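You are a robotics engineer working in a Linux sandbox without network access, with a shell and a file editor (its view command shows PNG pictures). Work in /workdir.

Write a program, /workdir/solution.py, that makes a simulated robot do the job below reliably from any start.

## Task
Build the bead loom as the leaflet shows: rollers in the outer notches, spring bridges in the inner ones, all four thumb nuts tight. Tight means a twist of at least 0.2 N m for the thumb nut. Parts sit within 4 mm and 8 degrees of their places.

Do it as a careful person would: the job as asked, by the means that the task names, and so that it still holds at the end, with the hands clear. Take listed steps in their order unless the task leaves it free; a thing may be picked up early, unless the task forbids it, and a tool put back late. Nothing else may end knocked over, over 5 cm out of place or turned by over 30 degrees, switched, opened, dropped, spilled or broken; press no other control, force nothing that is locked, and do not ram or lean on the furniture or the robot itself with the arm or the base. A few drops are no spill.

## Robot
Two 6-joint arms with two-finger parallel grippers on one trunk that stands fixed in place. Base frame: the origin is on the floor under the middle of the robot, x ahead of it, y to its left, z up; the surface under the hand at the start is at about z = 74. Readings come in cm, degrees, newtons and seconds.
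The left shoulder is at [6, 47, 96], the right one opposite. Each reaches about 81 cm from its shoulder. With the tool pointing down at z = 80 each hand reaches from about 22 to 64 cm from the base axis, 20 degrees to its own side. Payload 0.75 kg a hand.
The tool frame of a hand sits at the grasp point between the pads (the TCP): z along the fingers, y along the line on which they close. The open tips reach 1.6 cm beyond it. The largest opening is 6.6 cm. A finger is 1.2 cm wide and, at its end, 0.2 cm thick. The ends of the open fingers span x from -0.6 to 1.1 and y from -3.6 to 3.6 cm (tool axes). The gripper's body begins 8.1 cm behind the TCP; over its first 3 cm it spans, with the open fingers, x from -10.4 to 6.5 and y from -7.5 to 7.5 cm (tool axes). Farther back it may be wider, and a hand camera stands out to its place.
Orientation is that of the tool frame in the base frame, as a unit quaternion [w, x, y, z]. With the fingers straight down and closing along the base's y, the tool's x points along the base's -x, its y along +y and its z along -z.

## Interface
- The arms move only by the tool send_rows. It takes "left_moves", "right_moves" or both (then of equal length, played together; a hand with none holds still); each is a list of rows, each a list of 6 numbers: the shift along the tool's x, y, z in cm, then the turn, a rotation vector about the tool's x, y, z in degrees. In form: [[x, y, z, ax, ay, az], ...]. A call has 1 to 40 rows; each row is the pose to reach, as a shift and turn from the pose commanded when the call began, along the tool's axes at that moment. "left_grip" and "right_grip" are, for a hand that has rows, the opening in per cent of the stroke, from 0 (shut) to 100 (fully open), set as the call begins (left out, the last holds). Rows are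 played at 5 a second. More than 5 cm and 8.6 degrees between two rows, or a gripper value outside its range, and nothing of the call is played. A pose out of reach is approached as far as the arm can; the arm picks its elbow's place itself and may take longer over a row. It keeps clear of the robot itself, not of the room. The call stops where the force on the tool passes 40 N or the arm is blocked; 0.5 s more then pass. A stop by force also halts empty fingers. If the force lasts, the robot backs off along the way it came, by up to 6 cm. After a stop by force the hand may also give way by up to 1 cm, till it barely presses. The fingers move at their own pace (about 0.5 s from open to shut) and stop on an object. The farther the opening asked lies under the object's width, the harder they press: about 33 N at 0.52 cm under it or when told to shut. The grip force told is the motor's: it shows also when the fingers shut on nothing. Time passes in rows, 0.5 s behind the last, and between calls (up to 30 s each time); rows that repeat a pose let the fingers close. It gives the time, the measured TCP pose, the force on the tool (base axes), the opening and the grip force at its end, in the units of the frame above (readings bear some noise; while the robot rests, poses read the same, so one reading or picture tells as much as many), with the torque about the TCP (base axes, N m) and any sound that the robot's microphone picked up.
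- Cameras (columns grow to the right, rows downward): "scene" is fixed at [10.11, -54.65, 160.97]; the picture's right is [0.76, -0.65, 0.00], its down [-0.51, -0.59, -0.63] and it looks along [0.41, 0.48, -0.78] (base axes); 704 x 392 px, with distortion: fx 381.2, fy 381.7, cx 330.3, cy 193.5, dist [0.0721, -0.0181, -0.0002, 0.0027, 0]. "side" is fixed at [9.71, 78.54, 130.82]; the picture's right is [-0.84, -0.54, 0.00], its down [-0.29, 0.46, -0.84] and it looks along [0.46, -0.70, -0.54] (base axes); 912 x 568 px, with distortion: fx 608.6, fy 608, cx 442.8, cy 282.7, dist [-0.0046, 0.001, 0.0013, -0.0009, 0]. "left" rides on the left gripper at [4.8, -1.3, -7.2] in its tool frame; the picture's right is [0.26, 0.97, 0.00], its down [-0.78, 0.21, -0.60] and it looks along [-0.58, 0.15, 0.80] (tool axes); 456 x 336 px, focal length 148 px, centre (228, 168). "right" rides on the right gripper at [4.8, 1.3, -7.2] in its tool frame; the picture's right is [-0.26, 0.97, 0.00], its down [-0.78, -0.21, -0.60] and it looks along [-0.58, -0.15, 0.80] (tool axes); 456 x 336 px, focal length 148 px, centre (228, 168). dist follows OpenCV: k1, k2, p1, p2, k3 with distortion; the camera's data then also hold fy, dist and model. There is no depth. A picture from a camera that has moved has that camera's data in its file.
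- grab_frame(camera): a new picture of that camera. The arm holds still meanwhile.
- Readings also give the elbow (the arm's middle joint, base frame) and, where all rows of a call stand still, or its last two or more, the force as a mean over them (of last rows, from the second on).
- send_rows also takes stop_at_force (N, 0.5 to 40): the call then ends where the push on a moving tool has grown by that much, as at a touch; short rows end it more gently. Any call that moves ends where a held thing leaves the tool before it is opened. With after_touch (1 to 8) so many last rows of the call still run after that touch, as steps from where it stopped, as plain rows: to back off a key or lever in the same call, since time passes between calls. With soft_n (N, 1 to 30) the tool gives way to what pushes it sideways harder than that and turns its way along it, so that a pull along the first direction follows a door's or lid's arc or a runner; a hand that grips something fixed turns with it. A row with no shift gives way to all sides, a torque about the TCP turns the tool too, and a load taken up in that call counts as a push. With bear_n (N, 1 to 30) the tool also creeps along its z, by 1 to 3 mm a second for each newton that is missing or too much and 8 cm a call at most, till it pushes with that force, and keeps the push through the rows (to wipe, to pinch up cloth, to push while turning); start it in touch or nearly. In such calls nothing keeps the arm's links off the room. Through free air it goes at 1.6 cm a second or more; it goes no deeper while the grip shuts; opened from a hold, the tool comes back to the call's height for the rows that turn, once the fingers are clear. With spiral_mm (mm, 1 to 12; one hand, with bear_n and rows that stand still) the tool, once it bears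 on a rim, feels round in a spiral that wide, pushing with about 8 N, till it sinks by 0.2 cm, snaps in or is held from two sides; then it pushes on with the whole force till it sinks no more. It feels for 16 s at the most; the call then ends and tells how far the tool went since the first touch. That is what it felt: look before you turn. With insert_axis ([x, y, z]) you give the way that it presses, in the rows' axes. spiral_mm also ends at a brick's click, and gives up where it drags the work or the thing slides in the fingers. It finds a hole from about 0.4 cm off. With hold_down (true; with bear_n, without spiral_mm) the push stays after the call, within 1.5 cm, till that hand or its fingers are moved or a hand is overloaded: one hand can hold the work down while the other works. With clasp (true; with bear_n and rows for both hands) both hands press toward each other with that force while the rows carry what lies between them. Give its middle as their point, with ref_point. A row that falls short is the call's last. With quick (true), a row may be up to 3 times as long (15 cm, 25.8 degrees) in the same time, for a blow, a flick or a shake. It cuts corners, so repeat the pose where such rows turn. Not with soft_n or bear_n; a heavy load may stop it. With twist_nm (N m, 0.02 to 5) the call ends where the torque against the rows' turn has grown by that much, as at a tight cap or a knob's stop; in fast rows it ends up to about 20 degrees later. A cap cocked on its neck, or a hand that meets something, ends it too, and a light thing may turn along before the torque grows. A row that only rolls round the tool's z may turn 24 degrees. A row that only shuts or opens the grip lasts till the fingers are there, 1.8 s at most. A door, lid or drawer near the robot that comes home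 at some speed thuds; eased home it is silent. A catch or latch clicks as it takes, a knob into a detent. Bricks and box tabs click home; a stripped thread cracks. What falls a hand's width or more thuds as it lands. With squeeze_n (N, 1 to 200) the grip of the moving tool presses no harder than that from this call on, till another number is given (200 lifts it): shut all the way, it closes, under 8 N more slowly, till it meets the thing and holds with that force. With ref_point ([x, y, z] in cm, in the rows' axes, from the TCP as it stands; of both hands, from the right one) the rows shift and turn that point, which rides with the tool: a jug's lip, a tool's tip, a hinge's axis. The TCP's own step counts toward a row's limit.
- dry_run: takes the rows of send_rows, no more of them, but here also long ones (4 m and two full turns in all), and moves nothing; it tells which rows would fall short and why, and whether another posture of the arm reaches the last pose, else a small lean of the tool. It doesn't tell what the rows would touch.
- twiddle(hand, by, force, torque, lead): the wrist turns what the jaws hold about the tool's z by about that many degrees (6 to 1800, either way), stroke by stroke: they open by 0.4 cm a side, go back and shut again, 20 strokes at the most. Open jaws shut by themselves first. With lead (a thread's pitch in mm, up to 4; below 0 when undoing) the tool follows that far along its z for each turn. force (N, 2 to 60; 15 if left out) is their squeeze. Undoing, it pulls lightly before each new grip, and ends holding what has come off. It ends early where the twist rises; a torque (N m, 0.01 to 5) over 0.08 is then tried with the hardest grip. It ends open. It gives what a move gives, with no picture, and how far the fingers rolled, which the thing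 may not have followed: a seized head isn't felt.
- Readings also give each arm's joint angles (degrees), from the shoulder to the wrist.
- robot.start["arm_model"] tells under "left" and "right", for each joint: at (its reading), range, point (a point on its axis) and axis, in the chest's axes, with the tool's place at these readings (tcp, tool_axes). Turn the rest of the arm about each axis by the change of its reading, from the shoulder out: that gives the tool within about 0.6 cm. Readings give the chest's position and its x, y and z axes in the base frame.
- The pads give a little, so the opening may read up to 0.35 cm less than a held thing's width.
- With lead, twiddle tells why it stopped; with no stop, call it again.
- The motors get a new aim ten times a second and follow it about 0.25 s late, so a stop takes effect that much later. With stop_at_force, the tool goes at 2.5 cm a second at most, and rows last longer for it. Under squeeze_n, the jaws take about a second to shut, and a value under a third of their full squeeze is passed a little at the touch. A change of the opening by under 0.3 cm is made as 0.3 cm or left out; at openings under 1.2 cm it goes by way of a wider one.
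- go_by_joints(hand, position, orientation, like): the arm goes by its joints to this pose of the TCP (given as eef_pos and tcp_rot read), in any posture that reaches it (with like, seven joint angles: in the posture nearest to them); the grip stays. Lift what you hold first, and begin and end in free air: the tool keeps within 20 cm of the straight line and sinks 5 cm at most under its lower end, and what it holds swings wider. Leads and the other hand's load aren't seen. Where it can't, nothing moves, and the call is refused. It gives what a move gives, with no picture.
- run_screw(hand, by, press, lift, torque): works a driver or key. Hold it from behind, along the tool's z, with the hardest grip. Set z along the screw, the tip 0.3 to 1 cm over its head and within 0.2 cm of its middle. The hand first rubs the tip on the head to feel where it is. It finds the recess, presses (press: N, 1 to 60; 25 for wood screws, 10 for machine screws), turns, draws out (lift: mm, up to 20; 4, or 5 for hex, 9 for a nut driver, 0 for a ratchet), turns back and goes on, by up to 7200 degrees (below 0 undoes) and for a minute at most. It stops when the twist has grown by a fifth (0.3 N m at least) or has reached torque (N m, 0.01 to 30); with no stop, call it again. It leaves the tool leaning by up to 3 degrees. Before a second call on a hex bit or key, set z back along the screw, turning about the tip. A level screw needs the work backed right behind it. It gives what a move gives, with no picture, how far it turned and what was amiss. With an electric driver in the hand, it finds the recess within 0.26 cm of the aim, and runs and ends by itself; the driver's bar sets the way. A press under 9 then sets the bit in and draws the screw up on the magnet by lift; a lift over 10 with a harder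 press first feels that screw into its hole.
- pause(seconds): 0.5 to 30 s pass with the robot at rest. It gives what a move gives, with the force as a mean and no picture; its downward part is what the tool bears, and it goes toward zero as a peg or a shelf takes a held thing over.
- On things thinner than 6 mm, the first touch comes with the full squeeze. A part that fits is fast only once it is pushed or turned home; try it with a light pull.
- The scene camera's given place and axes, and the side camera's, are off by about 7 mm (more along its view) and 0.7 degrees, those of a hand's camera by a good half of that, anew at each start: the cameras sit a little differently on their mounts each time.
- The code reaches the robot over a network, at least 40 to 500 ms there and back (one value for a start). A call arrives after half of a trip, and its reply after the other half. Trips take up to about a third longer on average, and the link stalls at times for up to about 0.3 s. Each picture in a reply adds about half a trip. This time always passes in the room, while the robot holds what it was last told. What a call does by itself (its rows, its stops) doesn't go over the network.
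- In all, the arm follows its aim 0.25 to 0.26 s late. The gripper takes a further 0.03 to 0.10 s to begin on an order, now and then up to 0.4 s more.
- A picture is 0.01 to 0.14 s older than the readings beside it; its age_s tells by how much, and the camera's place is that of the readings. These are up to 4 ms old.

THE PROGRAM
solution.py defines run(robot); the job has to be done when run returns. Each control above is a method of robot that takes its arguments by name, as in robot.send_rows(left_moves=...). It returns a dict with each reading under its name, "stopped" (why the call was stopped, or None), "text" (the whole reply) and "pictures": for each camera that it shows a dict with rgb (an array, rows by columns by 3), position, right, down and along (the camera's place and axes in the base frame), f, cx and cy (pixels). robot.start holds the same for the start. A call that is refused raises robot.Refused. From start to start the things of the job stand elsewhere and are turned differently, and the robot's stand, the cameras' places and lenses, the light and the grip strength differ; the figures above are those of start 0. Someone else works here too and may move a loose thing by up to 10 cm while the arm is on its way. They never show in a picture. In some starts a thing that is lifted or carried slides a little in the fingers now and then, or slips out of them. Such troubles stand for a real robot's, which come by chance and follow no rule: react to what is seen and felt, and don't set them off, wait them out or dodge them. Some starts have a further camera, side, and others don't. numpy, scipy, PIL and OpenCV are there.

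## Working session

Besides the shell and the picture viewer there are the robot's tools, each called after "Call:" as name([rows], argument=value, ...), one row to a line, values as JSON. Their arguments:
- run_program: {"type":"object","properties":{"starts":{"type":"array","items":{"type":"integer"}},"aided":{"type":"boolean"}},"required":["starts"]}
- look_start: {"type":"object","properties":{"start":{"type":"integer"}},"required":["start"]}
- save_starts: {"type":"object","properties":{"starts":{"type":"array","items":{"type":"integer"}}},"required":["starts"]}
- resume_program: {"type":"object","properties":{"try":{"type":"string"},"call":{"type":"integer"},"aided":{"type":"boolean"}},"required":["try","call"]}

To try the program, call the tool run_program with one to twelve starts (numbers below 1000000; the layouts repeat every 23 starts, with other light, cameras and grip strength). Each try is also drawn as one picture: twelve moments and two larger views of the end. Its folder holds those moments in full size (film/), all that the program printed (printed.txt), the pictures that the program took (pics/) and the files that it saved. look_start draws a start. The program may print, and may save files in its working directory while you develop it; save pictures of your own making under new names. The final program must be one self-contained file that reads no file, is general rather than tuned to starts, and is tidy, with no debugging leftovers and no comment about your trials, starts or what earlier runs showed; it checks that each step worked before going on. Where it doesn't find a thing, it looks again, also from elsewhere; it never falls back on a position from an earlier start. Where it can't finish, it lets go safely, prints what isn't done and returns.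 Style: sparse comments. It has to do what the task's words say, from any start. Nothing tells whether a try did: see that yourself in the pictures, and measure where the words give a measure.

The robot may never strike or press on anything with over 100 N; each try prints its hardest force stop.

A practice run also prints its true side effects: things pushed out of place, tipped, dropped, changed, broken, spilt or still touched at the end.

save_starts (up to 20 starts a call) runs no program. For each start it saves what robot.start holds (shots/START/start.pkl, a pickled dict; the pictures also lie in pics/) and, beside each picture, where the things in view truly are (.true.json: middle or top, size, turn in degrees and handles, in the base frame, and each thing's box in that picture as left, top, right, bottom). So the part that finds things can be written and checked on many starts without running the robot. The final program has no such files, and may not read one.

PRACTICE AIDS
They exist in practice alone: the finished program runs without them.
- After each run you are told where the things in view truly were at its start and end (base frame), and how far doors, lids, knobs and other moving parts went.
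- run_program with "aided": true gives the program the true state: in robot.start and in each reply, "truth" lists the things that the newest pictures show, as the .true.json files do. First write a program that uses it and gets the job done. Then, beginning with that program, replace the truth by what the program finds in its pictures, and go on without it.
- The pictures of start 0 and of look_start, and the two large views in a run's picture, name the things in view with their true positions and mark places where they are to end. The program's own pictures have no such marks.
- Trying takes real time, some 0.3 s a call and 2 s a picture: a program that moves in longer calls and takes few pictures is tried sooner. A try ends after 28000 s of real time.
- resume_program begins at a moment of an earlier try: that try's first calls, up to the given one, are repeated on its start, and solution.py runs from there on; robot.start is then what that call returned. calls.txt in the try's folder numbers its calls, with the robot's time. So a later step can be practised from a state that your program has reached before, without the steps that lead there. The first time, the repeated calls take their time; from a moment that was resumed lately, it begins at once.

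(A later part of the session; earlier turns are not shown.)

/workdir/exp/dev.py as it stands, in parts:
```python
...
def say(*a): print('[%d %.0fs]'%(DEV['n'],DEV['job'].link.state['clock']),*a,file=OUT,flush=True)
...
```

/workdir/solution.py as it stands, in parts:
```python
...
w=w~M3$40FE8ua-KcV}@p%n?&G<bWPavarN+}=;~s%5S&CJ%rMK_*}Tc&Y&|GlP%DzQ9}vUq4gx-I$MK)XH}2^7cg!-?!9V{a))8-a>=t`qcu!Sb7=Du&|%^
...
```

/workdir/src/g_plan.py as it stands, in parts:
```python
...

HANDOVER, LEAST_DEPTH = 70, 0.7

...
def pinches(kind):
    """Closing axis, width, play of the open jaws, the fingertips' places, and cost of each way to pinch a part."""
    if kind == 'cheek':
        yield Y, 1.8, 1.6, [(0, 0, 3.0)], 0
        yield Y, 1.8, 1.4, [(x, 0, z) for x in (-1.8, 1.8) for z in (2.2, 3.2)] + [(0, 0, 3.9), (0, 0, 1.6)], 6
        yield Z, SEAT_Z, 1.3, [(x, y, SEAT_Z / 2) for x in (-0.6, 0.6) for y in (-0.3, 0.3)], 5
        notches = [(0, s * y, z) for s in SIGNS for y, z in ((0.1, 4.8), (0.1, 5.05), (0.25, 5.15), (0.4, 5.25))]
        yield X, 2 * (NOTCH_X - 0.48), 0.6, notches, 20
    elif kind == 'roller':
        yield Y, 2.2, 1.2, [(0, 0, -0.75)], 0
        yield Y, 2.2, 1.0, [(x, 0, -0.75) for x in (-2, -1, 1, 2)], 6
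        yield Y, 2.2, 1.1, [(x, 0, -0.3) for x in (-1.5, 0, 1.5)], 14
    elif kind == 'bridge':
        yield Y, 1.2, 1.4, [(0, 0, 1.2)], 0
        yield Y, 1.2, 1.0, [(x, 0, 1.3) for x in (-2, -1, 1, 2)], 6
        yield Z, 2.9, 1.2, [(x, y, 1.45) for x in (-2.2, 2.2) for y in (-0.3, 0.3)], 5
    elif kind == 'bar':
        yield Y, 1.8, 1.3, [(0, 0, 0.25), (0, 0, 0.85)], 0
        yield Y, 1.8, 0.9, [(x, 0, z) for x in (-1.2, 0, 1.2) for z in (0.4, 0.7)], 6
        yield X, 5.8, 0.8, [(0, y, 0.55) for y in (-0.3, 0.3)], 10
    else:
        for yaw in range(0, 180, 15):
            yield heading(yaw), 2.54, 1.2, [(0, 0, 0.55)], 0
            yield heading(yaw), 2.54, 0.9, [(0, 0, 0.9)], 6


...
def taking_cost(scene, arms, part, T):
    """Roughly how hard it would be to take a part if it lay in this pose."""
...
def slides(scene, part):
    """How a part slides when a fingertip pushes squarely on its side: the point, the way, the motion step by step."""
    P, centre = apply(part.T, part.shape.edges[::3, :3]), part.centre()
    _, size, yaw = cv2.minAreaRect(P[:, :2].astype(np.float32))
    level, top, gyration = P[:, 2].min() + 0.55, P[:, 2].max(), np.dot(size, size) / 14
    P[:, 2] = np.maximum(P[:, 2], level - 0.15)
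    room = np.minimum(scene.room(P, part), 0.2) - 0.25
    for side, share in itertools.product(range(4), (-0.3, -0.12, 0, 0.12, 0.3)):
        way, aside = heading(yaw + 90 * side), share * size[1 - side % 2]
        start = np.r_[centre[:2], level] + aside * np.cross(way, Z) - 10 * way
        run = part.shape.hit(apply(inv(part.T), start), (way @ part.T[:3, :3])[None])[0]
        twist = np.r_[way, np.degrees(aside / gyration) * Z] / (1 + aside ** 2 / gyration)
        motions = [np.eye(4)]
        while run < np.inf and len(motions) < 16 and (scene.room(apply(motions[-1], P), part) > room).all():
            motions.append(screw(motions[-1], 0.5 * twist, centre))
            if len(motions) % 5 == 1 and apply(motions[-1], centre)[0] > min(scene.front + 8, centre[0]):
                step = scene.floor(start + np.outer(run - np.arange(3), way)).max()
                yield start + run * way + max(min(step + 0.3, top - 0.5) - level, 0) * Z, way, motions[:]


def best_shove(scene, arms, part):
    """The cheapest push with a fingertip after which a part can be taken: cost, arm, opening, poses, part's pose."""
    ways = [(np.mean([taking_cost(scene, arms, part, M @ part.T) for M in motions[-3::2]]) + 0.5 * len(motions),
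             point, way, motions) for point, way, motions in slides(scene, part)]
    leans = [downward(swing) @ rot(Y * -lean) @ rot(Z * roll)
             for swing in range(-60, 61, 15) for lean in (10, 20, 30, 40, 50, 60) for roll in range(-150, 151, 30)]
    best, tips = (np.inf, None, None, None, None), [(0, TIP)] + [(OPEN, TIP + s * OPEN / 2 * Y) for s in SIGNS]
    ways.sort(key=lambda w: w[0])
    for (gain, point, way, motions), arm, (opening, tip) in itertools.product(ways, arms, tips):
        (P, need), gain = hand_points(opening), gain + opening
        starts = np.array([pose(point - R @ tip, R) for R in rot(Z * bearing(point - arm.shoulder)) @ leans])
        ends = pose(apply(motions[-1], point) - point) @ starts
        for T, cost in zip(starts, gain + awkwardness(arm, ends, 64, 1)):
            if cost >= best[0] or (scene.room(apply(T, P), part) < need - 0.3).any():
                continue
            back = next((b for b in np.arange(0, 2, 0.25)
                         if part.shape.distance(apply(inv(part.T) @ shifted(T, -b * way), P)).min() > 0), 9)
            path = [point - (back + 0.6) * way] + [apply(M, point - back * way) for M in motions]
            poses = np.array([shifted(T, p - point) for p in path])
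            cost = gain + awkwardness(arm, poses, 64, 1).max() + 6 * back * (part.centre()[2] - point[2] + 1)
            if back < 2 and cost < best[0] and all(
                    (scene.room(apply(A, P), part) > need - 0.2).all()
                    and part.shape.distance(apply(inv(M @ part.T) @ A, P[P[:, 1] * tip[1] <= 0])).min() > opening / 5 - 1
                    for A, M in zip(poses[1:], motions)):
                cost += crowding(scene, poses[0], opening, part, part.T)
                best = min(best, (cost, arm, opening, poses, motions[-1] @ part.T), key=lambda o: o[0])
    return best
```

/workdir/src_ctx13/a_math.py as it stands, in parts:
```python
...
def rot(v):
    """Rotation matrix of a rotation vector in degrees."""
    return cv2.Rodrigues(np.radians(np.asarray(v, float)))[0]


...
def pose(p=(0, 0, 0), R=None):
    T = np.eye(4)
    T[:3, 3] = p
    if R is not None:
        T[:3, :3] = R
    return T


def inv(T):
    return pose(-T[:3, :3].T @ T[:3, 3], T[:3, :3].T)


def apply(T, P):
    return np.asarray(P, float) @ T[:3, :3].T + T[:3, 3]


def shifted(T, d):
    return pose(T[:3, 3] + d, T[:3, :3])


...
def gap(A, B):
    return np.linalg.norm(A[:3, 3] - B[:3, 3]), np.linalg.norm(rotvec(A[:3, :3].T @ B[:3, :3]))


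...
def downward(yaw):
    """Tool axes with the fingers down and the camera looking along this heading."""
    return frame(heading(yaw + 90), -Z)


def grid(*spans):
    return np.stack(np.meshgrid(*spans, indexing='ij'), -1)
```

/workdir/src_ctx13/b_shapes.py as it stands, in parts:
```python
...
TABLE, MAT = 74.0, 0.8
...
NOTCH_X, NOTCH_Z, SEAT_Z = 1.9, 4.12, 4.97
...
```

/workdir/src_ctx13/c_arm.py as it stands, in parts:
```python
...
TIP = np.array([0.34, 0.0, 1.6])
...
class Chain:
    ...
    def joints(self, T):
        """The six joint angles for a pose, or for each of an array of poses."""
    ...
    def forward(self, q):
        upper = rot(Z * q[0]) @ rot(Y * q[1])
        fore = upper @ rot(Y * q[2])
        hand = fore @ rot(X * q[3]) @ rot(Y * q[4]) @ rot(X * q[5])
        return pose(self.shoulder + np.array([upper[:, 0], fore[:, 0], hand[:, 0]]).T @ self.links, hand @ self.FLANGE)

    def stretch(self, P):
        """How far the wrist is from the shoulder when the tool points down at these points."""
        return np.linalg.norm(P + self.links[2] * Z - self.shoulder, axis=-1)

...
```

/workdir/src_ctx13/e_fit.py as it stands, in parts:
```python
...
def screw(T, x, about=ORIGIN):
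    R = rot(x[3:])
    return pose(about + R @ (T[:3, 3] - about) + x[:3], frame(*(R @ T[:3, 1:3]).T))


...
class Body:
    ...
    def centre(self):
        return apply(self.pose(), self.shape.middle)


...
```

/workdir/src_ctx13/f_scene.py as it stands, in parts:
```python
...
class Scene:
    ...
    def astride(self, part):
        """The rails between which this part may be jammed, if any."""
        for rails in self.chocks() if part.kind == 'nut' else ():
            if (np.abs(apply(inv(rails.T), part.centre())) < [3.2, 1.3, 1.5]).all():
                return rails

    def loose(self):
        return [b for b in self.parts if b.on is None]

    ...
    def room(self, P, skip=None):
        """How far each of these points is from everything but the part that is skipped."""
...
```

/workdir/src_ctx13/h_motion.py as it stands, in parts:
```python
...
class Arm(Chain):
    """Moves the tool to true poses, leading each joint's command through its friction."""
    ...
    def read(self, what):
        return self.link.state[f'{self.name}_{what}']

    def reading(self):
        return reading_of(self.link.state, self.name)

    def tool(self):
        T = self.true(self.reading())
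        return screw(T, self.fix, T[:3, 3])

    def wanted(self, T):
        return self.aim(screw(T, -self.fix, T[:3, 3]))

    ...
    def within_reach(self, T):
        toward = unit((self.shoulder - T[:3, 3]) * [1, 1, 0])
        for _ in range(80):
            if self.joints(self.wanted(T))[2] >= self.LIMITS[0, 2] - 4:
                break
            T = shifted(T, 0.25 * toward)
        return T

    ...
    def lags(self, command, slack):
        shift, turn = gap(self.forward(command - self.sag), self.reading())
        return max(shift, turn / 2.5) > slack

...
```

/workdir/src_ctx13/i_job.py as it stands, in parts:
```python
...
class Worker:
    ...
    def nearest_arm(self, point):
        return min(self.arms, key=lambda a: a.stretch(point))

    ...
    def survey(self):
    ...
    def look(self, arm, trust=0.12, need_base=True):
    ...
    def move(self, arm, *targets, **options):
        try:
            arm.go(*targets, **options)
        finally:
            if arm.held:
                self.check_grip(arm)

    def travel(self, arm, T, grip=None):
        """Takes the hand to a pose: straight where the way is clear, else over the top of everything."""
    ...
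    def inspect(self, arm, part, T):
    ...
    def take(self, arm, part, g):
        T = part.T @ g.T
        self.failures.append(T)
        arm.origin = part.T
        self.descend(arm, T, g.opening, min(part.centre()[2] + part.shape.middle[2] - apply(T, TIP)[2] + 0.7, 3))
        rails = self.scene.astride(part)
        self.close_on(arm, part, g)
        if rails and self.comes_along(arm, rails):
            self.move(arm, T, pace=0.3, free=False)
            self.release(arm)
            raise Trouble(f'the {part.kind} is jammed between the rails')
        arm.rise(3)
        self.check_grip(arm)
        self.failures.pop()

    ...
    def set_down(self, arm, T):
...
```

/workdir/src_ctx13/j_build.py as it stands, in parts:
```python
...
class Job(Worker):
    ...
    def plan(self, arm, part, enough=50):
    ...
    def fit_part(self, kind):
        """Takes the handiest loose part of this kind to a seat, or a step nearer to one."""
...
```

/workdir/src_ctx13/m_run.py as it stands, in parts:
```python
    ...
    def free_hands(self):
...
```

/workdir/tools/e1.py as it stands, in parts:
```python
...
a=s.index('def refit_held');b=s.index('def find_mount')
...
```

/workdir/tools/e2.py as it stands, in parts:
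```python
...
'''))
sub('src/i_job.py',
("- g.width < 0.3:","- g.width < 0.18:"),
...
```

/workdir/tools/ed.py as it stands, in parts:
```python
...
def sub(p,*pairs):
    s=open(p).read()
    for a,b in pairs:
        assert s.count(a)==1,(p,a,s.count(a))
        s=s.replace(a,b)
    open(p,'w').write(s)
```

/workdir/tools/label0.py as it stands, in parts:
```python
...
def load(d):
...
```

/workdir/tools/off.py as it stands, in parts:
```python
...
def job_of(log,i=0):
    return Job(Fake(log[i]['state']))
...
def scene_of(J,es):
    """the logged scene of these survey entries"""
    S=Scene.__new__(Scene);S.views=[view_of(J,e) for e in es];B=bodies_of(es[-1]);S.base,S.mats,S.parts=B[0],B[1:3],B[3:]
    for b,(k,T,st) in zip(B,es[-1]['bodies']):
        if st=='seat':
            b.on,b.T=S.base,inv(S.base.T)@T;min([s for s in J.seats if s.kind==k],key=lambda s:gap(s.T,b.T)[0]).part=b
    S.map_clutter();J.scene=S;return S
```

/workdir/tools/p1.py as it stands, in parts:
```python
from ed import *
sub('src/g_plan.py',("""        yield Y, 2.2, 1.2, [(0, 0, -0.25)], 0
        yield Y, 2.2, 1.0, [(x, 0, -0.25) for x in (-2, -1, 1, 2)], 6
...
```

```bash
cd /workdir && cat src/c_arm.py; grep -v -e checkpoint runs/036_start168/dev.txt | sed -n '/^\[351 /,/^\[420 /p' | cut -c1-220 | head -24;  grep -v -e checkpoint runs/036_start172/dev.txt | sed -n '/^\[1050 /,/^\[1330 /p' | cut -c1-220 | head -40; python3 - <<'EOF'
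import pickle
s=pickle.load(open('/workdir/runs/036_start172/log.pkl','rb'))[0]['state']
for j in s['arm_model']['left']['joints'] if 'joints' in s['arm_model']['left'] else s['arm_model']['left'].items(): print(j)
EOF
```

```text
# ---------------------------------------------------------------- arm geometry

TIP = np.array([0.34, 0.0, 1.6])
OPEN = 6.6


def finger(opening, side, lengths):
    """Corners of one finger's cross-sections at these distances from its end."""
    return np.array([[x, side * (opening / 2 + y), TIP[2] - s] for s in lengths
                     for x, y in ((-0.146 - 0.353 * s, 0.096 * s), (0.828 + 0.204 * s, 0.096 * s),
                                  (0.828 + 0.204 * s, 0.16 + 0.42 * s), (-0.146 - 0.353 * s, 0.16 + 0.42 * s))])


class Chain:
    """An arm's kinematics, and the slack between the pose that it reads and its true one."""

    FLANGE = np.column_stack([-Z, Y, X])
    LIMITS = np.array([[-100, -100, 20, -100, 12, -168], [170, -8.5, 150, 100, 118, 168]])
    # joint offsets, sag of three joints, shoulder place, tool shift and lean
    SLACK = np.array([1.5, 1.5, 2.0, 3.5, 3.5, 3.5, 0.4, 0.4, 0.6, 0.3, 0.3, 0.5, 0.08, 0.08, 0.15, 0.2, 0.2])

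    def __init__(self, start, name):
        model = start['arm_model'][name]
        P = np.array(model['point'])
        self.name, self.side = name, 1 if name == 'left' else -1
        self.shoulder = P[1] + start['chest position']
        self.links = [np.linalg.norm(v) for v in (P[3] - P[1], P[5] - P[3], model['tcp'] - P[5])]
        self.slack = np.zeros(len(self.SLACK))
        self.mount = None

    def joints(self, T):
        """The six joint angles for a pose, or for each of an array of poses."""
        a, b, c = self.links
        w = T[..., :3, 3] - c * T[..., :3, 2] - self.shoulder
        d = np.linalg.norm(w, axis=-1, keepdims=True)
        waist = np.arctan2(w[..., 1:2], w[..., :1])
        lift = -np.arcsin(w[..., 2:] / d) - np.arccos(np.clip((d * d + a * a - b * b) / (2 * d * a), -1, 1))
        elbow = np.arccos(np.clip((d * d - a * a - b * b) / (2 * a * b), -1, 1))
        fore = np.cos(lift + elbow) * (np.cos(waist) * X + np.sin(waist) * Y) - np.sin(lift + elbow) * Z
        across = np.cos(waist) * Y - np.sin(waist) * X
        W = np.stack([fore, across, np.cross(fore, across)], -2) @ T[..., :3, :3] @ self.FLANGE.T
        wrist = [np.arctan2(W[..., 1, :1], -W[..., 2, :1]), np.arccos(np.clip(W[..., 0, :1], -1, 1)),
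                 np.arctan2(W[..., 0, 1:2], W[..., 0, 2:])]
        return np.degrees(np.concatenate([waist, lift, elbow] + wrist, -1))

    def forward(self, q):
        upper = rot(Z * q[0]) @ rot(Y * q[1])
        fore = upper @ rot(Y * q[2])
        hand = fore @ rot(X * q[3]) @ rot(Y * q[4]) @ rot(X * q[5])
        return pose(self.shoulder + np.array([upper[:, 0], fore[:, 0], hand[:, 0]]).T @ self.links, hand @ self.FLANGE)

    def stretch(self, P):
        """How far the wrist is from the shoulder when the tool points down at these points."""
        return np.linalg.norm(P + self.links[2] * Z - self.shoulder, axis=-1)

    def strain(self, T):
        """The cost of a true pose near the arm's limits; inf beyond them."""
        q = self.joints(T) - self.slack[:6]
        spare = np.minimum(q - self.LIMITS[0], self.LIMITS[1] - q)
        cost = 0.5 * np.maximum(15 - spare, 0).sum(-1) + 0.03 * (np.abs(q[..., 3]) + np.abs(q[..., 5]))
        return np.where(spare.min(-1) < 0, np.inf, cost)

    def true(self, reading, slack=None):
        s = self.slack if slack is None else slack
        q = self.joints(reading)
        upper, fore, hand = np.cos(np.radians([q[1], q[1] + q[2], q[1] + q[2] + q[4]]))
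        q = q + s[:6] + [0, s[6] * 2 * (upper + fore - 1.6), s[7] * 3 * (fore - 0.9), 0, s[8] * hand, 0]
        return shifted(self.forward(q), s[9:12]) @ pose(s[12:15], rot([s[15], s[16], 0]))

    def aim(self, T):
        """The reading at which the tool truly is at T."""
        A = T
        for _ in range(3):
            B = self.true(A)
            A = pose(A[:3, 3] + T[:3, 3] - B[:3, 3], T[:3, :3] @ B[:3, :3].T @ A[:3, :3])
        return A
[351 706s] inspect cheek [76.51 22.6  76.73] up [-0. -0.  1.] moved [  0.32 178.82] fix [-0.18  0.06 -0.05  0.42  0.01 -0.15]
[352 716s]     push err [-0.02 -0.01 -0.28] F [6.7, -0.3, -3.1]
[353 720s]     push err [ 0.01  0.36 -0.01] F [-4.7, 1.9, 1.5]
[357 725s]     push err [ 0.    0.04 -0.05] F [-6.9, 1.7, 2.3]
[358 729s]     push err [0.12 0.24 0.01] F [-9.4, 4.9, 2.8]
[359 730s]    LAG left 2.7 2.1 cmd [-19. -12.  31.   4.  21.  83.] now [-19. -10.  31.   5.  21.  82.] sag [ 0.3 -0.6 -1.1 -0.6  0.4  0.7]
[359 730s]     push err [-0.02 -0.03 -0.54] F [11.6, -4.2, -4.1]
[360 732s]    LAG left 2.7 1.9 cmd [-19. -17.  32.   3.  25.  84.] now [-19. -16.  33.   4.  25.  83.] sag [ 0.3 -0.7 -1.2 -0.7  0.5  0.8]
[360 732s] SHOVE True cheek [ 1.1  -2.03  0.02  0.    0.   19.29]
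[361 734s]    LAG left 3.1 2.4 cmd [-19. -23.  30.   3.  32.  84.] now [-19. -21.  32.   3.  31.  84.] sag [ 0.3 -0.7 -1.3 -0.5  0.6  0.5]
[364 743s]    LAG left 2.9 2.3 cmd [-13. -29.  52. -74.  23.  19.] now [-13. -28.  54. -76.  22.  21.] sag [ 0.3 -0.8 -1.6  2.   0.4 -1.7]
[366 748s] inspect cheek [77.73 20.72 76.72] up [ 0.01 -0.01  1.  ] moved [  0.16 166.82] fix [-0.03 -0.03  0.01 -0.02  0.02 -0.02]
[366 748s] take left cheek tilt 63 cost 30 w 1.8 q [-14.  -9.  35. -83.  20. 106.]
[372 757s]    LAG left 2.6 1.5 cmd [-13. -14.  37. -75.  22.  96.] now [-14. -12.  37. -77.  22.  98.] sag [ 0.4 -0.7 -0.9  1.6  0.2 -1.6]
[373 757s]   held [-0.17  0.06 -0.22 -1.47  0.77  0.28] support [34. 42.] fill 0.59 open 1.68
[373 757s] HANDOVER [36. -6. 91.] q [-56. -40.  43. -15.  66.  37.] [ 33. -65. 105.  78.  45.  64.] gap 1.1
[387 789s]   held [-0.02 -0.    0.06  0.7  -0.76  0.43] support [175. 239.] fill 0.87 open 1.71
[387 789s] set_down [ 51.5 -23.5  74. ] [0. 0. 1.] tilt 21
[389 794s]   held [-0.03 -0.01 -0.1   0.21 -0.43  0.12] support [169. 237.] fill 0.98 open 1.71
[397 809s] inspect cheek [ 51.3  -23.41  76.73] up [ 0.01 -0.    1.  ] moved [0.03 0.56] fix [ 0.03 -0.06 -0.06  0.3  -0.24 -0.04]
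[397 809s] take right cheek tilt 1 cost 0 w 1.8 q [ 27. -35.  64.  -1.  60.  57.]
[403 817s]   held [-0.13 -0.05  0.18  0.9   1.24  0.14] support [195. 235.] fill 0.99 open 1.74
[405 825s]     misfit [-0.03 -0.04  8.94 -0.04 -0.25 -0.29] F [-1.2, -0.4, -1.1]
[412 834s]     misfit [ 0.01  0.09  6.91  0.27 -0.05  0.2 ] F [-0.2, -0.1, 1.2]
[1050 1700s] survey 16 base [33.24  4.56 87.22] stretch 52.9 front 26.0 [[32.5, 5.4, 88.0]] [ 0.4  0.1 -0.7 -4.7 -3.7 -2.8] [-0.4  0.3 -0.2 -2.   0.6  3.3]
[1051 1715s]   > send_rows {} | left hand out of reach, approached as far as the arm can: row 15 (row 15: joint 5 at its end (1 is at the shoulder); short by 0.9 cm and 3.0 degrees)
[1051 1715s] TROUBLE the hand did not get there: it fell short
[1094 1782s] survey 16 base [33.28  4.62 87.33] stretch 53.0 front 26.0 [[32.5, 5.4, 88.0]] [ 0.5 -0.1 -0.5 -4.6 -3.8 -2.9] [-0.5  0.4 -0.3 -2.   0.5  3.1]
[1097 1800s]   > send_rows {'left_grip': 100.0} | left hand out of reach, approached as far as the arm can: row 8 (row 8: joint 5 at its end (1 is at the shoulder); short by 0.3 cm and 3.0 degrees)
[1097 1800s] inspect nut [47.82 44.12 76.06] up [-1.  0. -0.] moved [0.1  2.19] fix [ 0.08 -0.34 -0.37  0.18 -0.19  0.25]
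[1097 1800s] TROUBLE the hand did not get there: it fell short
[1098 1801s]   > send_rows {} | left hand out of reach, approached as far as the arm can: row 3 (row 3: joint 5 at its end (1 is at the shoulder); short by 1.2 cm and 0.0 degrees)
[1099 1802s]   > send_rows {} | left hand out of reach, approached as far as the arm can: row 1 (row 1: joint 5 at its end (1 is at the shoulder); short by 1.0 cm and 0.0 degrees)
[1100 1802s]   > send_rows {} | left hand out of reach, approached as far as the arm can: row 1 (row 1: joint 5 at its end (1 is at the shoulder); short by 0.8 cm and 0.0 degrees)
[1143 1868s] survey 16 base [33.26  4.6  87.26] stretch 53.0 front 26.0 [[32.5, 5.4, 88.0]] [ 0.5 -0.1 -0.5 -4.7 -3.7 -2.9] [-0.5  0.4 -0.2 -2.   0.4  3.1]
[1147 1886s] inspect nut [48.11 44.14 76.06] up [-1.   -0.   -0.02] moved [ 0.45 27.59] fix [-0.02  0.06 -0.2  -0.3   0.51  0.04]
[1147 1886s] take left nut tilt 9 cost 2.0254456327623127 w 2.54 q [ -3. -42.  82.  -2.  59.  -9.]
[1157 1900s]   held [-0.2  -0.   -0.26  0.01 16.23  0.3 ] support [34. 48.] fill 1.00 open 2.46
[1157 1900s] HANDOVER [42.  6. 91.] q [-31. -50.  91. -91.  52. -55.] [ 48. -37.  48.  30.  54. -54.] gap -0.7
[1171 1933s]   closed at 3.74 for 2.54
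[1171 1933s] TROUBLE the fingers did not close on the nut
[1174 1940s] set_down [50.   26.8  76.05] [-1.  0.  0.] tilt 6
[1225 2025s] survey 16 base [33.29  4.58 87.34] stretch 53.0 front 26.0 [[32.5, 5.4, 88.0]] [ 0.5  0.  -0.6 -4.7 -3.8 -2.9] [-0.5  0.4 -0.2 -2.   0.4  3. ]
[1230 2042s] inspect nut [50.37 28.14 76.01] up [-1.    0.   -0.02] moved [0.27 4.54] fix [-0.19  0.17 -0.16 -0.18 -0.08  0.26]
[1230 2042s] take left nut tilt 51 cost 0 w 2.54 q [ -38.  -12.   38.   38.  100. -135.]
[1239 2055s]   held [-0.11  0.02  0.28  0.1  -0.33  0.04] support [42. 54.] fill 0.99 open 2.46
[1241 2062s]     misfit [-0.09  0.01  2.78 -1.2  -0.77 -0.12] F [-0.5, -0.1, -0.8]
[1248 2070s]     misfit [-0.04 -0.11  1.15 -0.25  0.18  0.28] F [-3.1, 3.3, 6.1]
[1249 2072s]     misfit [ 0.02 -0.09  1.11 -0.15  0.18  0.01] F [-1.8, 3.7, 9.6]
[1250 2075s]   > send_rows {'bear_n': 6, 'spiral_mm': 4} | the left tool went since the first touch: [-0.04, 0.02, -0.56] / stopped in row 2 (left hand): it sank and bears again, or is held from two sides; the commanded 
[1251 2075s]     misfit [ 0.02 -0.    0.56 -0.12  0.18  0.34] F [-1.7, 0.3, 0.7]
[1252 2076s]     misfit [ 0.02 -0.01  0.57  0.09  0.22  0.06] F [-4.6, 2.5, 6.2]
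[1253 2076s]     misfit [0.02 0.   0.56 0.01 0.27 0.04] F [-4.6, 2.5, 6.2]
[1260 2085s]    seen nut [ 0.04 -0.06  0.01 -0.3   0.14  0.  ] 0.97 [27. 43.]
[1260 2085s] SEATED nut [10.  -4.8] truth (array([-0.03,  0.05,  0.  ]), -19.0, 0)
[1324 2189s]   > send_rows {'twist_nm': 0.15} | stopped in row 19 (left hand): the torque grew by the amount asked; the commanded pose is now the measured one
[1347 2218s]    seen nut [ 0.03  0.02  0.03 -0.01  0.25  0.  ] 0.97 [34. 47.]
[1347 2218s] NUT [10.  -4.8] True [0.03, -0.01, 0.03, 0.08, 0.04, 0.05, 0.25, 0.22, 0.17, 0.14, 0.22, 0.27, 0.34, 0.39] base moved [-0.06  0.28  0.97] truth (array([-0.01, -0.13,  0.03]), -29.0, 0)
[1405 2312s]   > send_rows {'twist_nm': 0.15} | stopped in row 19 (left hand): the torque grew by the amount asked; the commanded pose is now the measured one
[1430 2345s]    seen nut [ 0.08 -0.01  0.01 -0.16  0.26 -0.  ] 0.95 [15. 46.]
[1430 2345s] NUT [10.   4.8] True [0.08, 0.03, 0.01, 0.07, 0.04, -0.02, 0.28, 0.36, 0.31, 0.29, 0.25, 0.23, 0.18, 0.15, 0.24, 0.34, 0.4] base moved [ 0.42  2.31 -3.67] truth (array([ 0.02, -0.01,  0.03]), 18.0, 0)
('at', [40.3, 6.09, 0.0, 89.68, 0.04, 85.2, 40.12])
('range', [[-175.0, 175.0], [-104.0, 70.0], [0.0, 0.0], [2.0, 178.0], [-175.0, 175.0], [-105.0, 126.0], [-175.0, 175.0]])
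('point', [[6.0, 47.0, -4.81], [6.0, 47.0, 0.0], [6.0, 47.0, 0.0], [12.94, 41.11, 29.2], [28.12, 28.24, 27.19], [35.71, 21.81, 26.18], [35.57, 21.91, 15.71]])
('axis', [[0.0, 0.0, -1.0], [0.6468, 0.7626, 0.0], [0.0, 0.0, 0.0], [0.6468, 0.7626, 0.0], [-0.7588, 0.6435, 0.1005], [0.6468, 0.7627, -0.0008], [0.0134, -0.0104, 0.9999]])
('slides', [False, False, False, False, False, False, False])
('tcp', [35.45, 22.01, 6.21])
('tool_axes', [[-0.9999, 0.0022, 0.0127], [0.0024, 0.9999, 0.0103], [-0.0126, 0.0104, -0.9999]])
```

```bash
cd /workdir; cat tools/t_why.py tools/t_shove.py; grep -v -e LAG -e "push err" runs/036_start192/dev.txt | sed -n '/^\[20[0-9] /,/^\[420 /p' | cut -c1-170 | head -40
```

```text
from off import *
log=load('../runs/'+sys.argv[1]);J=job_of(log);k=int(sys.argv[2]);es=[e for e in log if e.get('survey')][20*k:20*k+20];S=scene_of(J,es)
b=min(S.loose(),key=lambda b:np.linalg.norm(b.centre()[:2]-eval(sys.argv[3])));print(b.kind,b.centre(),'axes',b.T[:3,:3].T.round(2).tolist(),'mats',[(m.T[:2,3].round(1),rotvec(m.T)[2].round()) for m in S.mats])
for a in J.arms:
    o,c,h=takings(a,b,[]);print(a.name,len(o))
    for j in np.argsort(c)[:int(os.environ.get('N',25))]:
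        g=o[j];T=b.T@g.T;P,need=hand_points(g.opening);Q=apply(T,P);r=S.room(Q,b)-need;i=r.argmin()
        print('  cost %.0f gc %.0f w %.1f tilt %.0f bank %.2f spare %.2f'%(c[j],g.cost,g.width,tilt(T),T[2,1],spare_room(S,T,g.opening,b,b.T)),'worst',P[i].round(1),Q[i].round(1),'clutter %.1f'%S.clutter(Q[i][None])[0],a.joints(T).round())
c=b.centre();G=grid(np.arange(c[0]-14,c[0]+14,2),np.arange(c[1]+16,c[1]-17,-1),TABLE+np.arange(.5,12,1));h=(S.room(G.reshape(-1,3)).reshape(G.shape[:3])<.1).sum(2)
for x,r in list(zip(G[:,0,0,0],h))[::-1]: print('%5.1f'%x,''.join('%x'%v if v else '.' for v in r))
from off import *
log=load('../runs/'+sys.argv[1]);J=job_of(log);k=int(sys.argv[2]);es=[e for e in log if e.get('survey')][20*k:20*k+20];S=scene_of(J,es)
b=min(S.loose(),key=lambda b:np.linalg.norm(b.centre()[:2]-eval(sys.argv[3])));print(b.kind,b.centre(),rotvec(b.T),{k:len(grasps(k)) for k in COUNTS})
S.parts=[p for p in S.parts if p is b or p.kind!=b.kind or p.on]
for it in range(2):
    t=time.process_time();print('now',taking_cost(S,J.arms,b,b.T),[J.plan(a,b)[0] for a in J.arms],time.process_time()-t)
    t=time.process_time();c,a,op,P,T=best_shove(S,J.arms,b);print('cpu',time.process_time()-t,c,a and a.name,op)
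    if a: print(offset(b.T,T,b.shape.middle),tilt(P[0]),a.joints(P[0]),a.joints(P[-1]),'tips',apply(P[0],TIP),apply(P[1],TIP),apply(P[-1],TIP));b.T=T
[202 390s]    seen cheek [ 0.01 -0.03 -0.03  0.98 -0.29 -0.09] 0.94 [119. 181.]
[202 390s] SEATED cheek [10.  -4.8] truth (array([ 0.06,  0.05, -0.05]), 0.0, 0)
[202 390s] checkpoint
[209 407s] inspect cheek [ 71.4  -31.45  74.7 ] up [-0.02  1.   -0.06] moved [0.15 3.91] fix [-0.09 -0.05  0.24  0.03 -0.17  0.19]
[209 407s] take right cheek tilt 37 cost 20.472963553332065 w 2.84 q [ 18. -11.  28. -29.  44.  48.]
[217 426s]   closed at 3.42 for 2.84
[217 426s] TROUBLE the fingers did not close on the cheek
[263 507s] survey 16 base [38.05  1.99 83.5 ] stretch 53.4 front 29.0 [[37.6, 1.3, 82.0]] [-0.3  0.3 -0.   4.   1.2 -1.3] [ 2.1  0.9 -0.9 -2.9 -4.2  1.7]
[263 507s] checkpoint
[268 541s] inspect cheek [ 70.96 -32.09  74.63] up [-0.02  1.   -0.01] moved [0.13 1.8 ] fix [-0.22  0.16  0.08  0.14  0.21  0.31]
[268 541s] take right cheek tilt 30 cost 20 w 2.84 q [  17.   -9.   23.  -20.   52. -141.]
[275 557s]   closed at 3.38 for 2.84
[275 557s] TROUBLE the fingers did not close on the cheek
[321 641s] survey 16 base [38.09  1.94 83.47] stretch 53.4 front 29.0 [[37.6, 1.3, 82.0]] [-0.2  0.3 -0.1  4.   1.2 -1.2] [ 2.1  0.9 -0.8 -2.9 -4.2  1.7]
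[321 641s] checkpoint
[326 672s] inspect cheek [ 70.8  -32.58  74.61] up [-0.01  1.    0.  ] moved [0.19 1.1 ] fix [-0.15  0.03 -0.02 -0.01  0.19  0.14]
[332 703s] SHOVE True cheek [ 2.62  0.59  0.33 -0.    0.   59.64]
[332 703s] checkpoint
[336 710s] inspect cheek [ 74.27 -32.15  74.76] up [ 0.03  1.   -0.02] moved [ 0.6  16.36] fix [-0.24 -0.02  0.08 -0.18  0.38  0.24]
[342 748s] SHOVE True cheek [ 1.09 -1.27  0.29  0.   -0.   28.  ]
[342 748s] checkpoint
[346 756s] inspect cheek [ 75.77 -33.35  74.7 ] up [-0.    1.   -0.02] moved [ 0.87 20.44] fix [-0.18 -0.01  0.05 -0.17  0.16  0.05]
[350 780s] TROUBLE the fingers do not get down
[395 860s] survey 16 base [38.06  1.98 83.52] stretch 53.4 front 29.0 [[37.6, 1.3, 82.0]] [-0.3  0.2 -0.   4.   1.2 -1.3] [ 2.2  0.9 -0.9 -2.9 -4.3  1.7]
[395 860s] checkpoint
[399 889s] inspect cheek [ 76.36 -33.57  74.89] up [-0.    1.   -0.01] moved [0.21 1.42] fix [-0.36  0.1   0.28 -0.11  0.06  0.14]
[406 920s] SHOVE True cheek [ 1.29 -1.06  0.03  0.    0.   28.17]
[406 920s] checkpoint
[410 936s] inspect cheek [ 77.83 -34.89  74.9 ] up [-0.  1. -0.] moved [ 0.34 12.38] fix [-0.39  0.03  0.37  0.02  0.39  0.53]
[417 961s] SHOVE True cheek [ 2.05 -1.44  0.02  0.    0.    0.  ]
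[417 961s] checkpoint
[417 961s] TROUBLE there is no way to take a cheek
[461 1043s] survey 16 base [38.07  1.98 83.51] stretch 53.5 front 29.0 [[37.6, 1.3, 82.0]] [-0.3  0.2 -0.1  4.   1.2 -1.3] [ 2.1  1.  -1.  -2.9 -4.2  1.7]
[461 1043s] checkpoint
[461 1043s] TROUBLE there is no way to take a cheek
[503 1128s] survey 16 base [38.09  1.97 83.51] stretch 53.5 front 29.0 [[37.6, 1.3, 82.0]] [-0.3  0.3 -0.1  4.   1.2 -1.2] [ 2.1  0.9 -0.9 -2.9 -4.2  1.8]
[503 1128s] checkpoint
[503 1128s] TROUBLE there is no way to take a cheek
[545 1216s] survey 16 base [38.05  1.97 83.5 ] stretch 53.4 front 29.0 [[37.6, 1.3, 82.0]] [-0.3  0.2  0.   4.1  1.1 -1.3] [ 2.1  0.9 -1.  -2.9 -4.2  1.7]
[545 1216s] checkpoint
```

```bash
cd /workdir/tools && cat > t_top.py <<'EOF'
from off import *
ims=[]
for spec in sys.argv[1:]:
    r,k=spec.split(':');k=int(k)
    log=load('../runs/'+r);J=job_of(log);es=[e for e in log if e.get('survey')][20*k:20*k+20];S=scene_of(J,es)
    b=max([b for b in S.loose() if b.kind=='cheek'],key=lambda b:min(a.stretch(b.centre()) for a in J.arms));c=b.centre();print(r,c,b.T[:3,:3].round(2).tolist(),[a.stretch(c) for a in J.arms])
    xs,ys=c[0]+np.arange(20,-20,-.1),c[1]+np.arange(20,-20,-.1)
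    im=np.full((len(xs),len(ys),3),255,np.uint8)
    for z,col in((.3,(200,200,200)),(1.2,(120,160,120)),(3,(60,60,160)),(6,(0,0,0))):
        G=grid(xs,ys,[TABLE+z])[:,:,0];im[(S.room(G.reshape(-1,3))<0).reshape(G.shape[:2])]=col
    G=grid(xs,ys,[TABLE+1])[:,:,0];d=np.min([a.stretch(G) for a in J.arms],0)
    for q in(55,60,65,70,75): im[np.abs(d-q)<.06]=(255,0,0)
    im[:,-2:]=0;ims.append(im)
cv2.imwrite('../view/a.png',np.hstack(ims))
EOF
python3 t_top.py 036_start192:1 036_start167:1 036_start168:1
```

```text
036_start192 [ 71.56 -31.66  74.75] [[0.25, -0.0, 0.97], [0.97, 0.0, -0.25], [-0.0, 1.0, 0.0]] [np.float64(102.3899261124717), np.float64(67.33672415589119)]
036_start167 [68.59 29.5  74.84] [[0.07, -0.01, 1.0], [1.0, 0.01, -0.07], [-0.01, 1.0, 0.02]] [np.float64(65.00758958109827), np.float64(98.85370811737522)]
036_start168 [76.25 22.75 76.65] [[0.38, 0.92, -0.01], [-0.92, 0.38, -0.01], [-0.0, 0.01, 1.0]] [np.float64(74.31581376164057), np.float64(98.99492120434886)]
```

View /workdir/view/a.png

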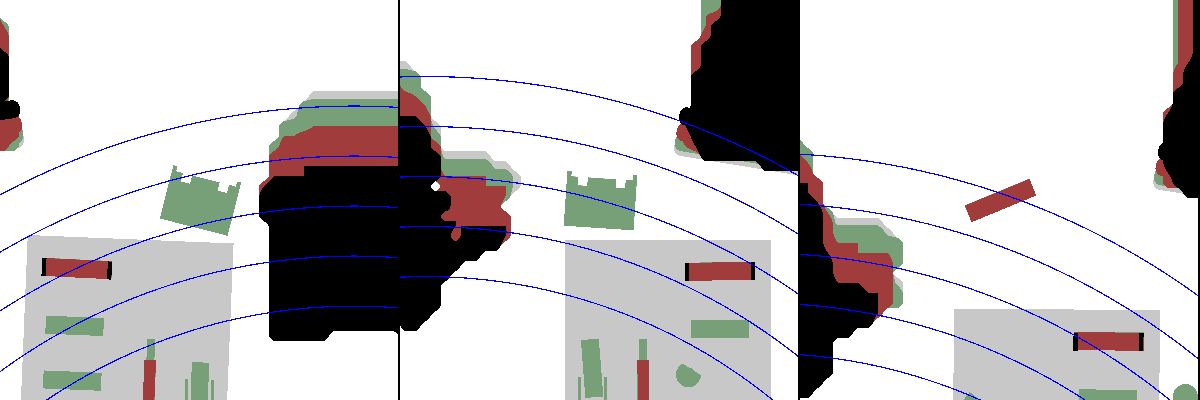

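```bash
cd /workdir && ls exp | tr '\n' ' '; cat tools/sv4.py; cat > tools/p2.py <<'EOF'
from ed import *
sub('src/h_motion.py',("""            if self.joints(self.wanted(T))[2] >= self.LIMITS[0, 2] - 4:
                break
            T = shifted(T, 0.25 * toward)
""","""            q = self.joints(self.wanted(T))
            if q[4] > self.LIMITS[1, 4] + 4:
                T = screw(T, np.r_[0 * Z, np.cross(Z, toward)], apply(T, TIP))
            elif q[2] < self.LIMITS[0, 2] - 4:
                T = shifted(T, 0.25 * toward)
            else:
                break
"""),("gap(self.forward(command - self.sag), self.reading())","gap(self.forward(command - self.sag - self.lead), self.reading())"))
EOF
cd tools; python3 p2.py; cat > t0.py <<'EOF'
from off import *
log=load('../runs/036_start172');J=job_of(log);a=J.arms[0]
T=pose([44,44,90],downward(0)@rot(Y*35));print(a.joints(T),a.joints(a.within_reach(T)),T[:3,2],a.within_reach(T)[:3,2:])
EOF
python3 t0.py; cd ..; cat > exp/e20.py <<'EOF'
def _run(robot):
    J=Job(robot)
    old=Arm.grip
    def grip(s,o):
        old(s,o)
        if o==0:
            say('closed',s.read('opening'),s.read('wrist_force'));J.look(s)
    Arm.grip=grip
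    oc=J.close_on
    def co(arm,part,g):
        T=part.T;say('tip on part',apply(inv(T)@arm.tool(),TIP),'want',apply(g.T,TIP),'axes',g.T[:3,:3].T.round(2).tolist(),'F',arm.read('wrist_force'),arm.read('opening'));J.look(arm);say('after look',apply(inv(part.T)@arm.tool(),TIP));oc(arm,part,g)
    J.close_on=co
    J.deliver=lambda a:0
    try: J.fit_part('cheek')
    except Trouble as t: say('T',t)
EOF
python3 tools/resume.py 036_start192 202; ./build.sh exp/resume.py exp/dev.py exp/e20.py
```

```text
arm0.py collect.py dev.py dev_cap.py e1.py e10.py e11.py e12.py e13.py e2.py e3.py e9.py fric.py resume.py servo.py servo2.py """sv4.py run n1,n2.. [scale] : overlay of logged bodies"""
from off import *
log=load('../runs/'+sys.argv[1]);J=job_of(log);ims=[];s=int(sys.argv[3]) if len(sys.argv)>3 else 2
crop=[int(a) for a in sys.argv[4].split(',')] if len(sys.argv)>4 else [0,0,456,336]
for n in map(int,sys.argv[2].split(',')):
    e=min(log,key=lambda e:abs(e['n']-n));v=view_of(J,e);cut=lambda im:im[crop[1]*s:crop[3]*s,crop[0]*s:crop[2]*s]
    mode=os.environ.get('M','o')
    if 'r' in mode: ims.append(cut(overlay(v,[],s,.7)))
    if 'o' in mode: ims.append(cut(overlay(v,bodies_of(e) if e.get('bodies') else [],s,.7)))
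    if 'n' in mode: ims.append(cut(cv2.resize(show_label(e['pic']['rgb'],v.prob.argmax(0)),None,fx=s,fy=s,interpolation=0)))
save('a',mosaic(ims,int(os.environ.get('C',2))))
[ -3.47 -44.8   66.71  -2.04 103.04  -3.31] [ -3.47 -44.8   66.71  -2.04 103.04  -3.31] [-0.57  0.   -0.82] [[-0.57 44.  ]
 [ 0.   44.  ]
 [-0.82 90.  ]]
349057 solution.py
```

Call:
resume_program(try="036_start192", call=202, aided=true)

```text
start 192: the program ran to its end; ended at 425 s after 17 calls; force stops 0; side effects: loom cheek3 is still touched; picture: runs/037_start192/film.png
truly, at the start (base frame, cm): loom base middle [47.9, 7.5, 78.4], turned 8.0 degrees; warp roller middle [44.5, 41.0, 75.9], turned -83.0 degrees; spring bridge middle [45.1, 36.1, 76.3], turned -83.0 degrees; loom cheek middle [65.7, 39.8, 76.7], turned -90.0 degrees; clamp bar middle [55.1, 37.0, 75.3], turned -42.0 degrees; loom cheek middle [71.8, 39.0, 76.7], turned -111.0 degrees; clamp bar middle [47.4, 28.6, 75.3], turned -83.0 degrees; warp roller middle [50.4, -32.5, 75.9], turned -94.0 degrees; spring bridge middle [50.8, -27.5, 76.3], turned -94.0 degrees; loom cheek middle [63.7, -20.6, 77.5], turned -94.0 degrees; clamp bar middle [58.0, -20.2, 75.3], turned -94.0 degrees; loom cheek middle [70.4, -33.1, 74.9], turned -105.0 degrees; clamp bar middle [52.6, -19.9, 75.3], turned -94.0 degrees; thumb nut middle [45.8, 19.6, 74.7], turned 93.0 degrees; thumb nut middle [40.8, 29.8, 75.5], turned -101.0 degrees; thumb nut middle [48.6, -16.3, 75.5], turned 26.0 degrees
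truly, at the end (base frame, cm): loom base middle [37.6, 1.3, 78.4], turned 82.0 degrees; warp roller middle [44.5, 41.0, 75.9], turned -83.0 degrees; spring bridge middle [45.1, 36.1, 76.3], turned -83.0 degrees; loom cheek middle [34.2, 11.9, 78.2], turned -98.0 degrees; clamp bar middle [55.1, 37.0, 75.3], turned -42.0 degrees; loom cheek middle [43.7, 10.6, 78.2], turned 82.0 degrees; clamp bar middle [47.4, 28.6, 75.3], turned -83.0 degrees; warp roller middle [50.4, -32.5, 75.9], turned -94.0 degrees; spring bridge middle [50.8, -27.5, 76.3], turned -94.0 degrees; loom cheek middle [31.4, -8.0, 78.2], turned 83.0 degrees; clamp bar middle [58.0, -20.2, 75.3], turned -94.0 degrees; loom cheek middle [70.1, -33.2, 77.2], turned -106.0 degrees; clamp bar middle [52.6, -19.9, 75.3], turned -94.0 degrees; thumb nut middle [45.8, 19.6, 74.7], turned 93.0 degrees; thumb nut middle [40.8, 29.8, 75.5], turned -101.0 degrees; thumb nut middle [48.6, -16.3, 75.5], turned 26.0 degrees
seated -ccc------------ cpu 4 ['134848']
```

```bash
cd /workdir && cat runs/037_start192/dev.txt | cut -c1-250; cd tools; python3 -c "
from off import *
print([e['n'] for e in load('../runs/037_start192')])"; M=ro python3 sv4.py 037_start192 214,216 3 130,90,330,240
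```

```text
[202 390s] checkpoint
[209 406s] inspect cheek [ 71.4  -31.45  74.71] up [-0.02  1.   -0.04] moved [0.16 2.97] fix [-0.03 -0.11  0.22  0.01 -0.11  0.17]
[209 406s] take right cheek tilt 38 cost 20.472963553332065 w 2.84 q [ 18. -11.  30. -30.  42.  50.]
[214 421s] tip on part [0.08 0.72 5.55] want [0.   0.36 5.28] axes [[0.0, -0.64, -0.77], [1.0, 0.0, 0.0], [0.0, -0.77, 0.64]] F [3.5, 0.6, 7.4] 3.38
[215 421s] after look [0.08 0.58 5.51]
[216 423s] closed 2.7 [7.4, 1.7, 6.4]
[219 424s]   held [-0.06  0.02  0.1  -0.07 -1.22  0.96] support [ 85. 144.] fill 0.77 open 2.7
[207, 209, 215, 217, 219]
```

View /workdir/view/a.png

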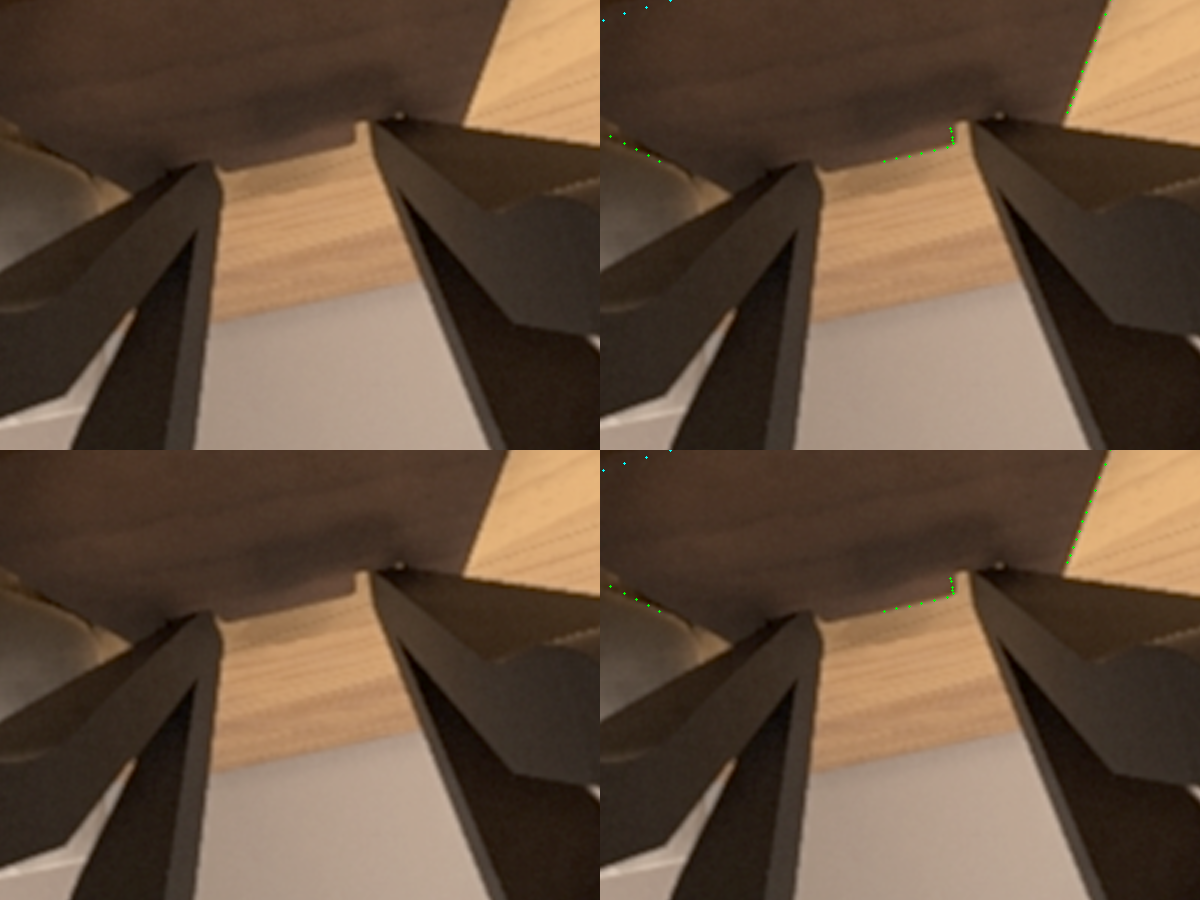

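```bash
cd /workdir && cat > tools/p3.py <<'EOF'
from ed import *
sub('src/g_plan.py',("HANDOVER, LEAST_DEPTH = 70, 0.7","HANDOVER, LEAST_DEPTH, TOOTH = 70, 0.7, 2 * (NOTCH_X - 0.48)"),
("yield X, 2 * (NOTCH_X - 0.48), 0.6, notches, 20","yield X, TOOTH, 0.6, notches, 20"),
("np.dot(size, size) / 14","np.dot(size, size) / 8"),
("    ways.sort(key=lambda w: w[0])\n","""    worst = max(taking_cost(scene, arms, part, part.T) + 4, 200)
    ways = sorted((w for w in ways if w[0] < worst), key=lambda w: w[0])
"""))
sub('src/i_job.py',("""        rails = self.scene.astride(part)
        self.close_on""","""        rails = self.scene.astride(part)
        if g.width == TOOTH:
            # The fingertips are drawn to the bottom of the notches.
            self.move(arm, shifted(T, -0.7 * part.T[:3, 2] - 0.25 * Z), pace=0.2, grip=TOOTH + 0.3, free=False)
            part.T = shifted(part.T, -0.4 * part.T[:3, 2])
        self.close_on"""))
EOF
cd tools; python3 p3.py; cd ..; cat > exp/e20.py <<'EOF'
def _run(robot):
    J=Job(robot)
    old=Arm.grip
    def grip(s,o):
        old(s,o)
        if o==0: say('closed',s.read('opening'),s.read('wrist_force'))
    Arm.grip=grip
    part,=[b for b in J.scene.loose() if b.kind=='cheek'];arm=J.nearest_arm(part.centre());T0=None
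    for e in [(0,0,0),(.3,0,.25),(-.3,0,.25),(.3,0,-.25),(0,.2,0),(0,-.2,0),(.3,.2,.25),(-.3,-.2,-.25)]:
        try:
            _,g,place=J.plan(arm,part);J.inspect(arm,part,part.T@g.T);_,g,place=J.plan(arm,part)
            T0=part.T if T0 is None else T0
            part.T=shifted(part.T,np.array(e));J.take(arm,part,g);J.look(arm,0);say('RESULT',e,apply(inv(part.T),TIP),'want',apply(g.T,TIP))
            J.travel(arm,shifted(arm.tool(),8*Z-12*X));J.look(arm,0);say('  later',apply(inv(part.T),TIP),gap(inv(part.T),g.hold))
            J.set_down(arm,T0)
        except Trouble as t:
            say('RESULT',e,t);J.free_hands()
            if part not in J.scene.parts: J.survey();part,=[b for b in J.scene.loose() if b.kind=='cheek']
        J.failures.clear()
EOF
./build.sh exp/resume.py exp/dev.py exp/e20.py
```

```text
349888 solution.py
```

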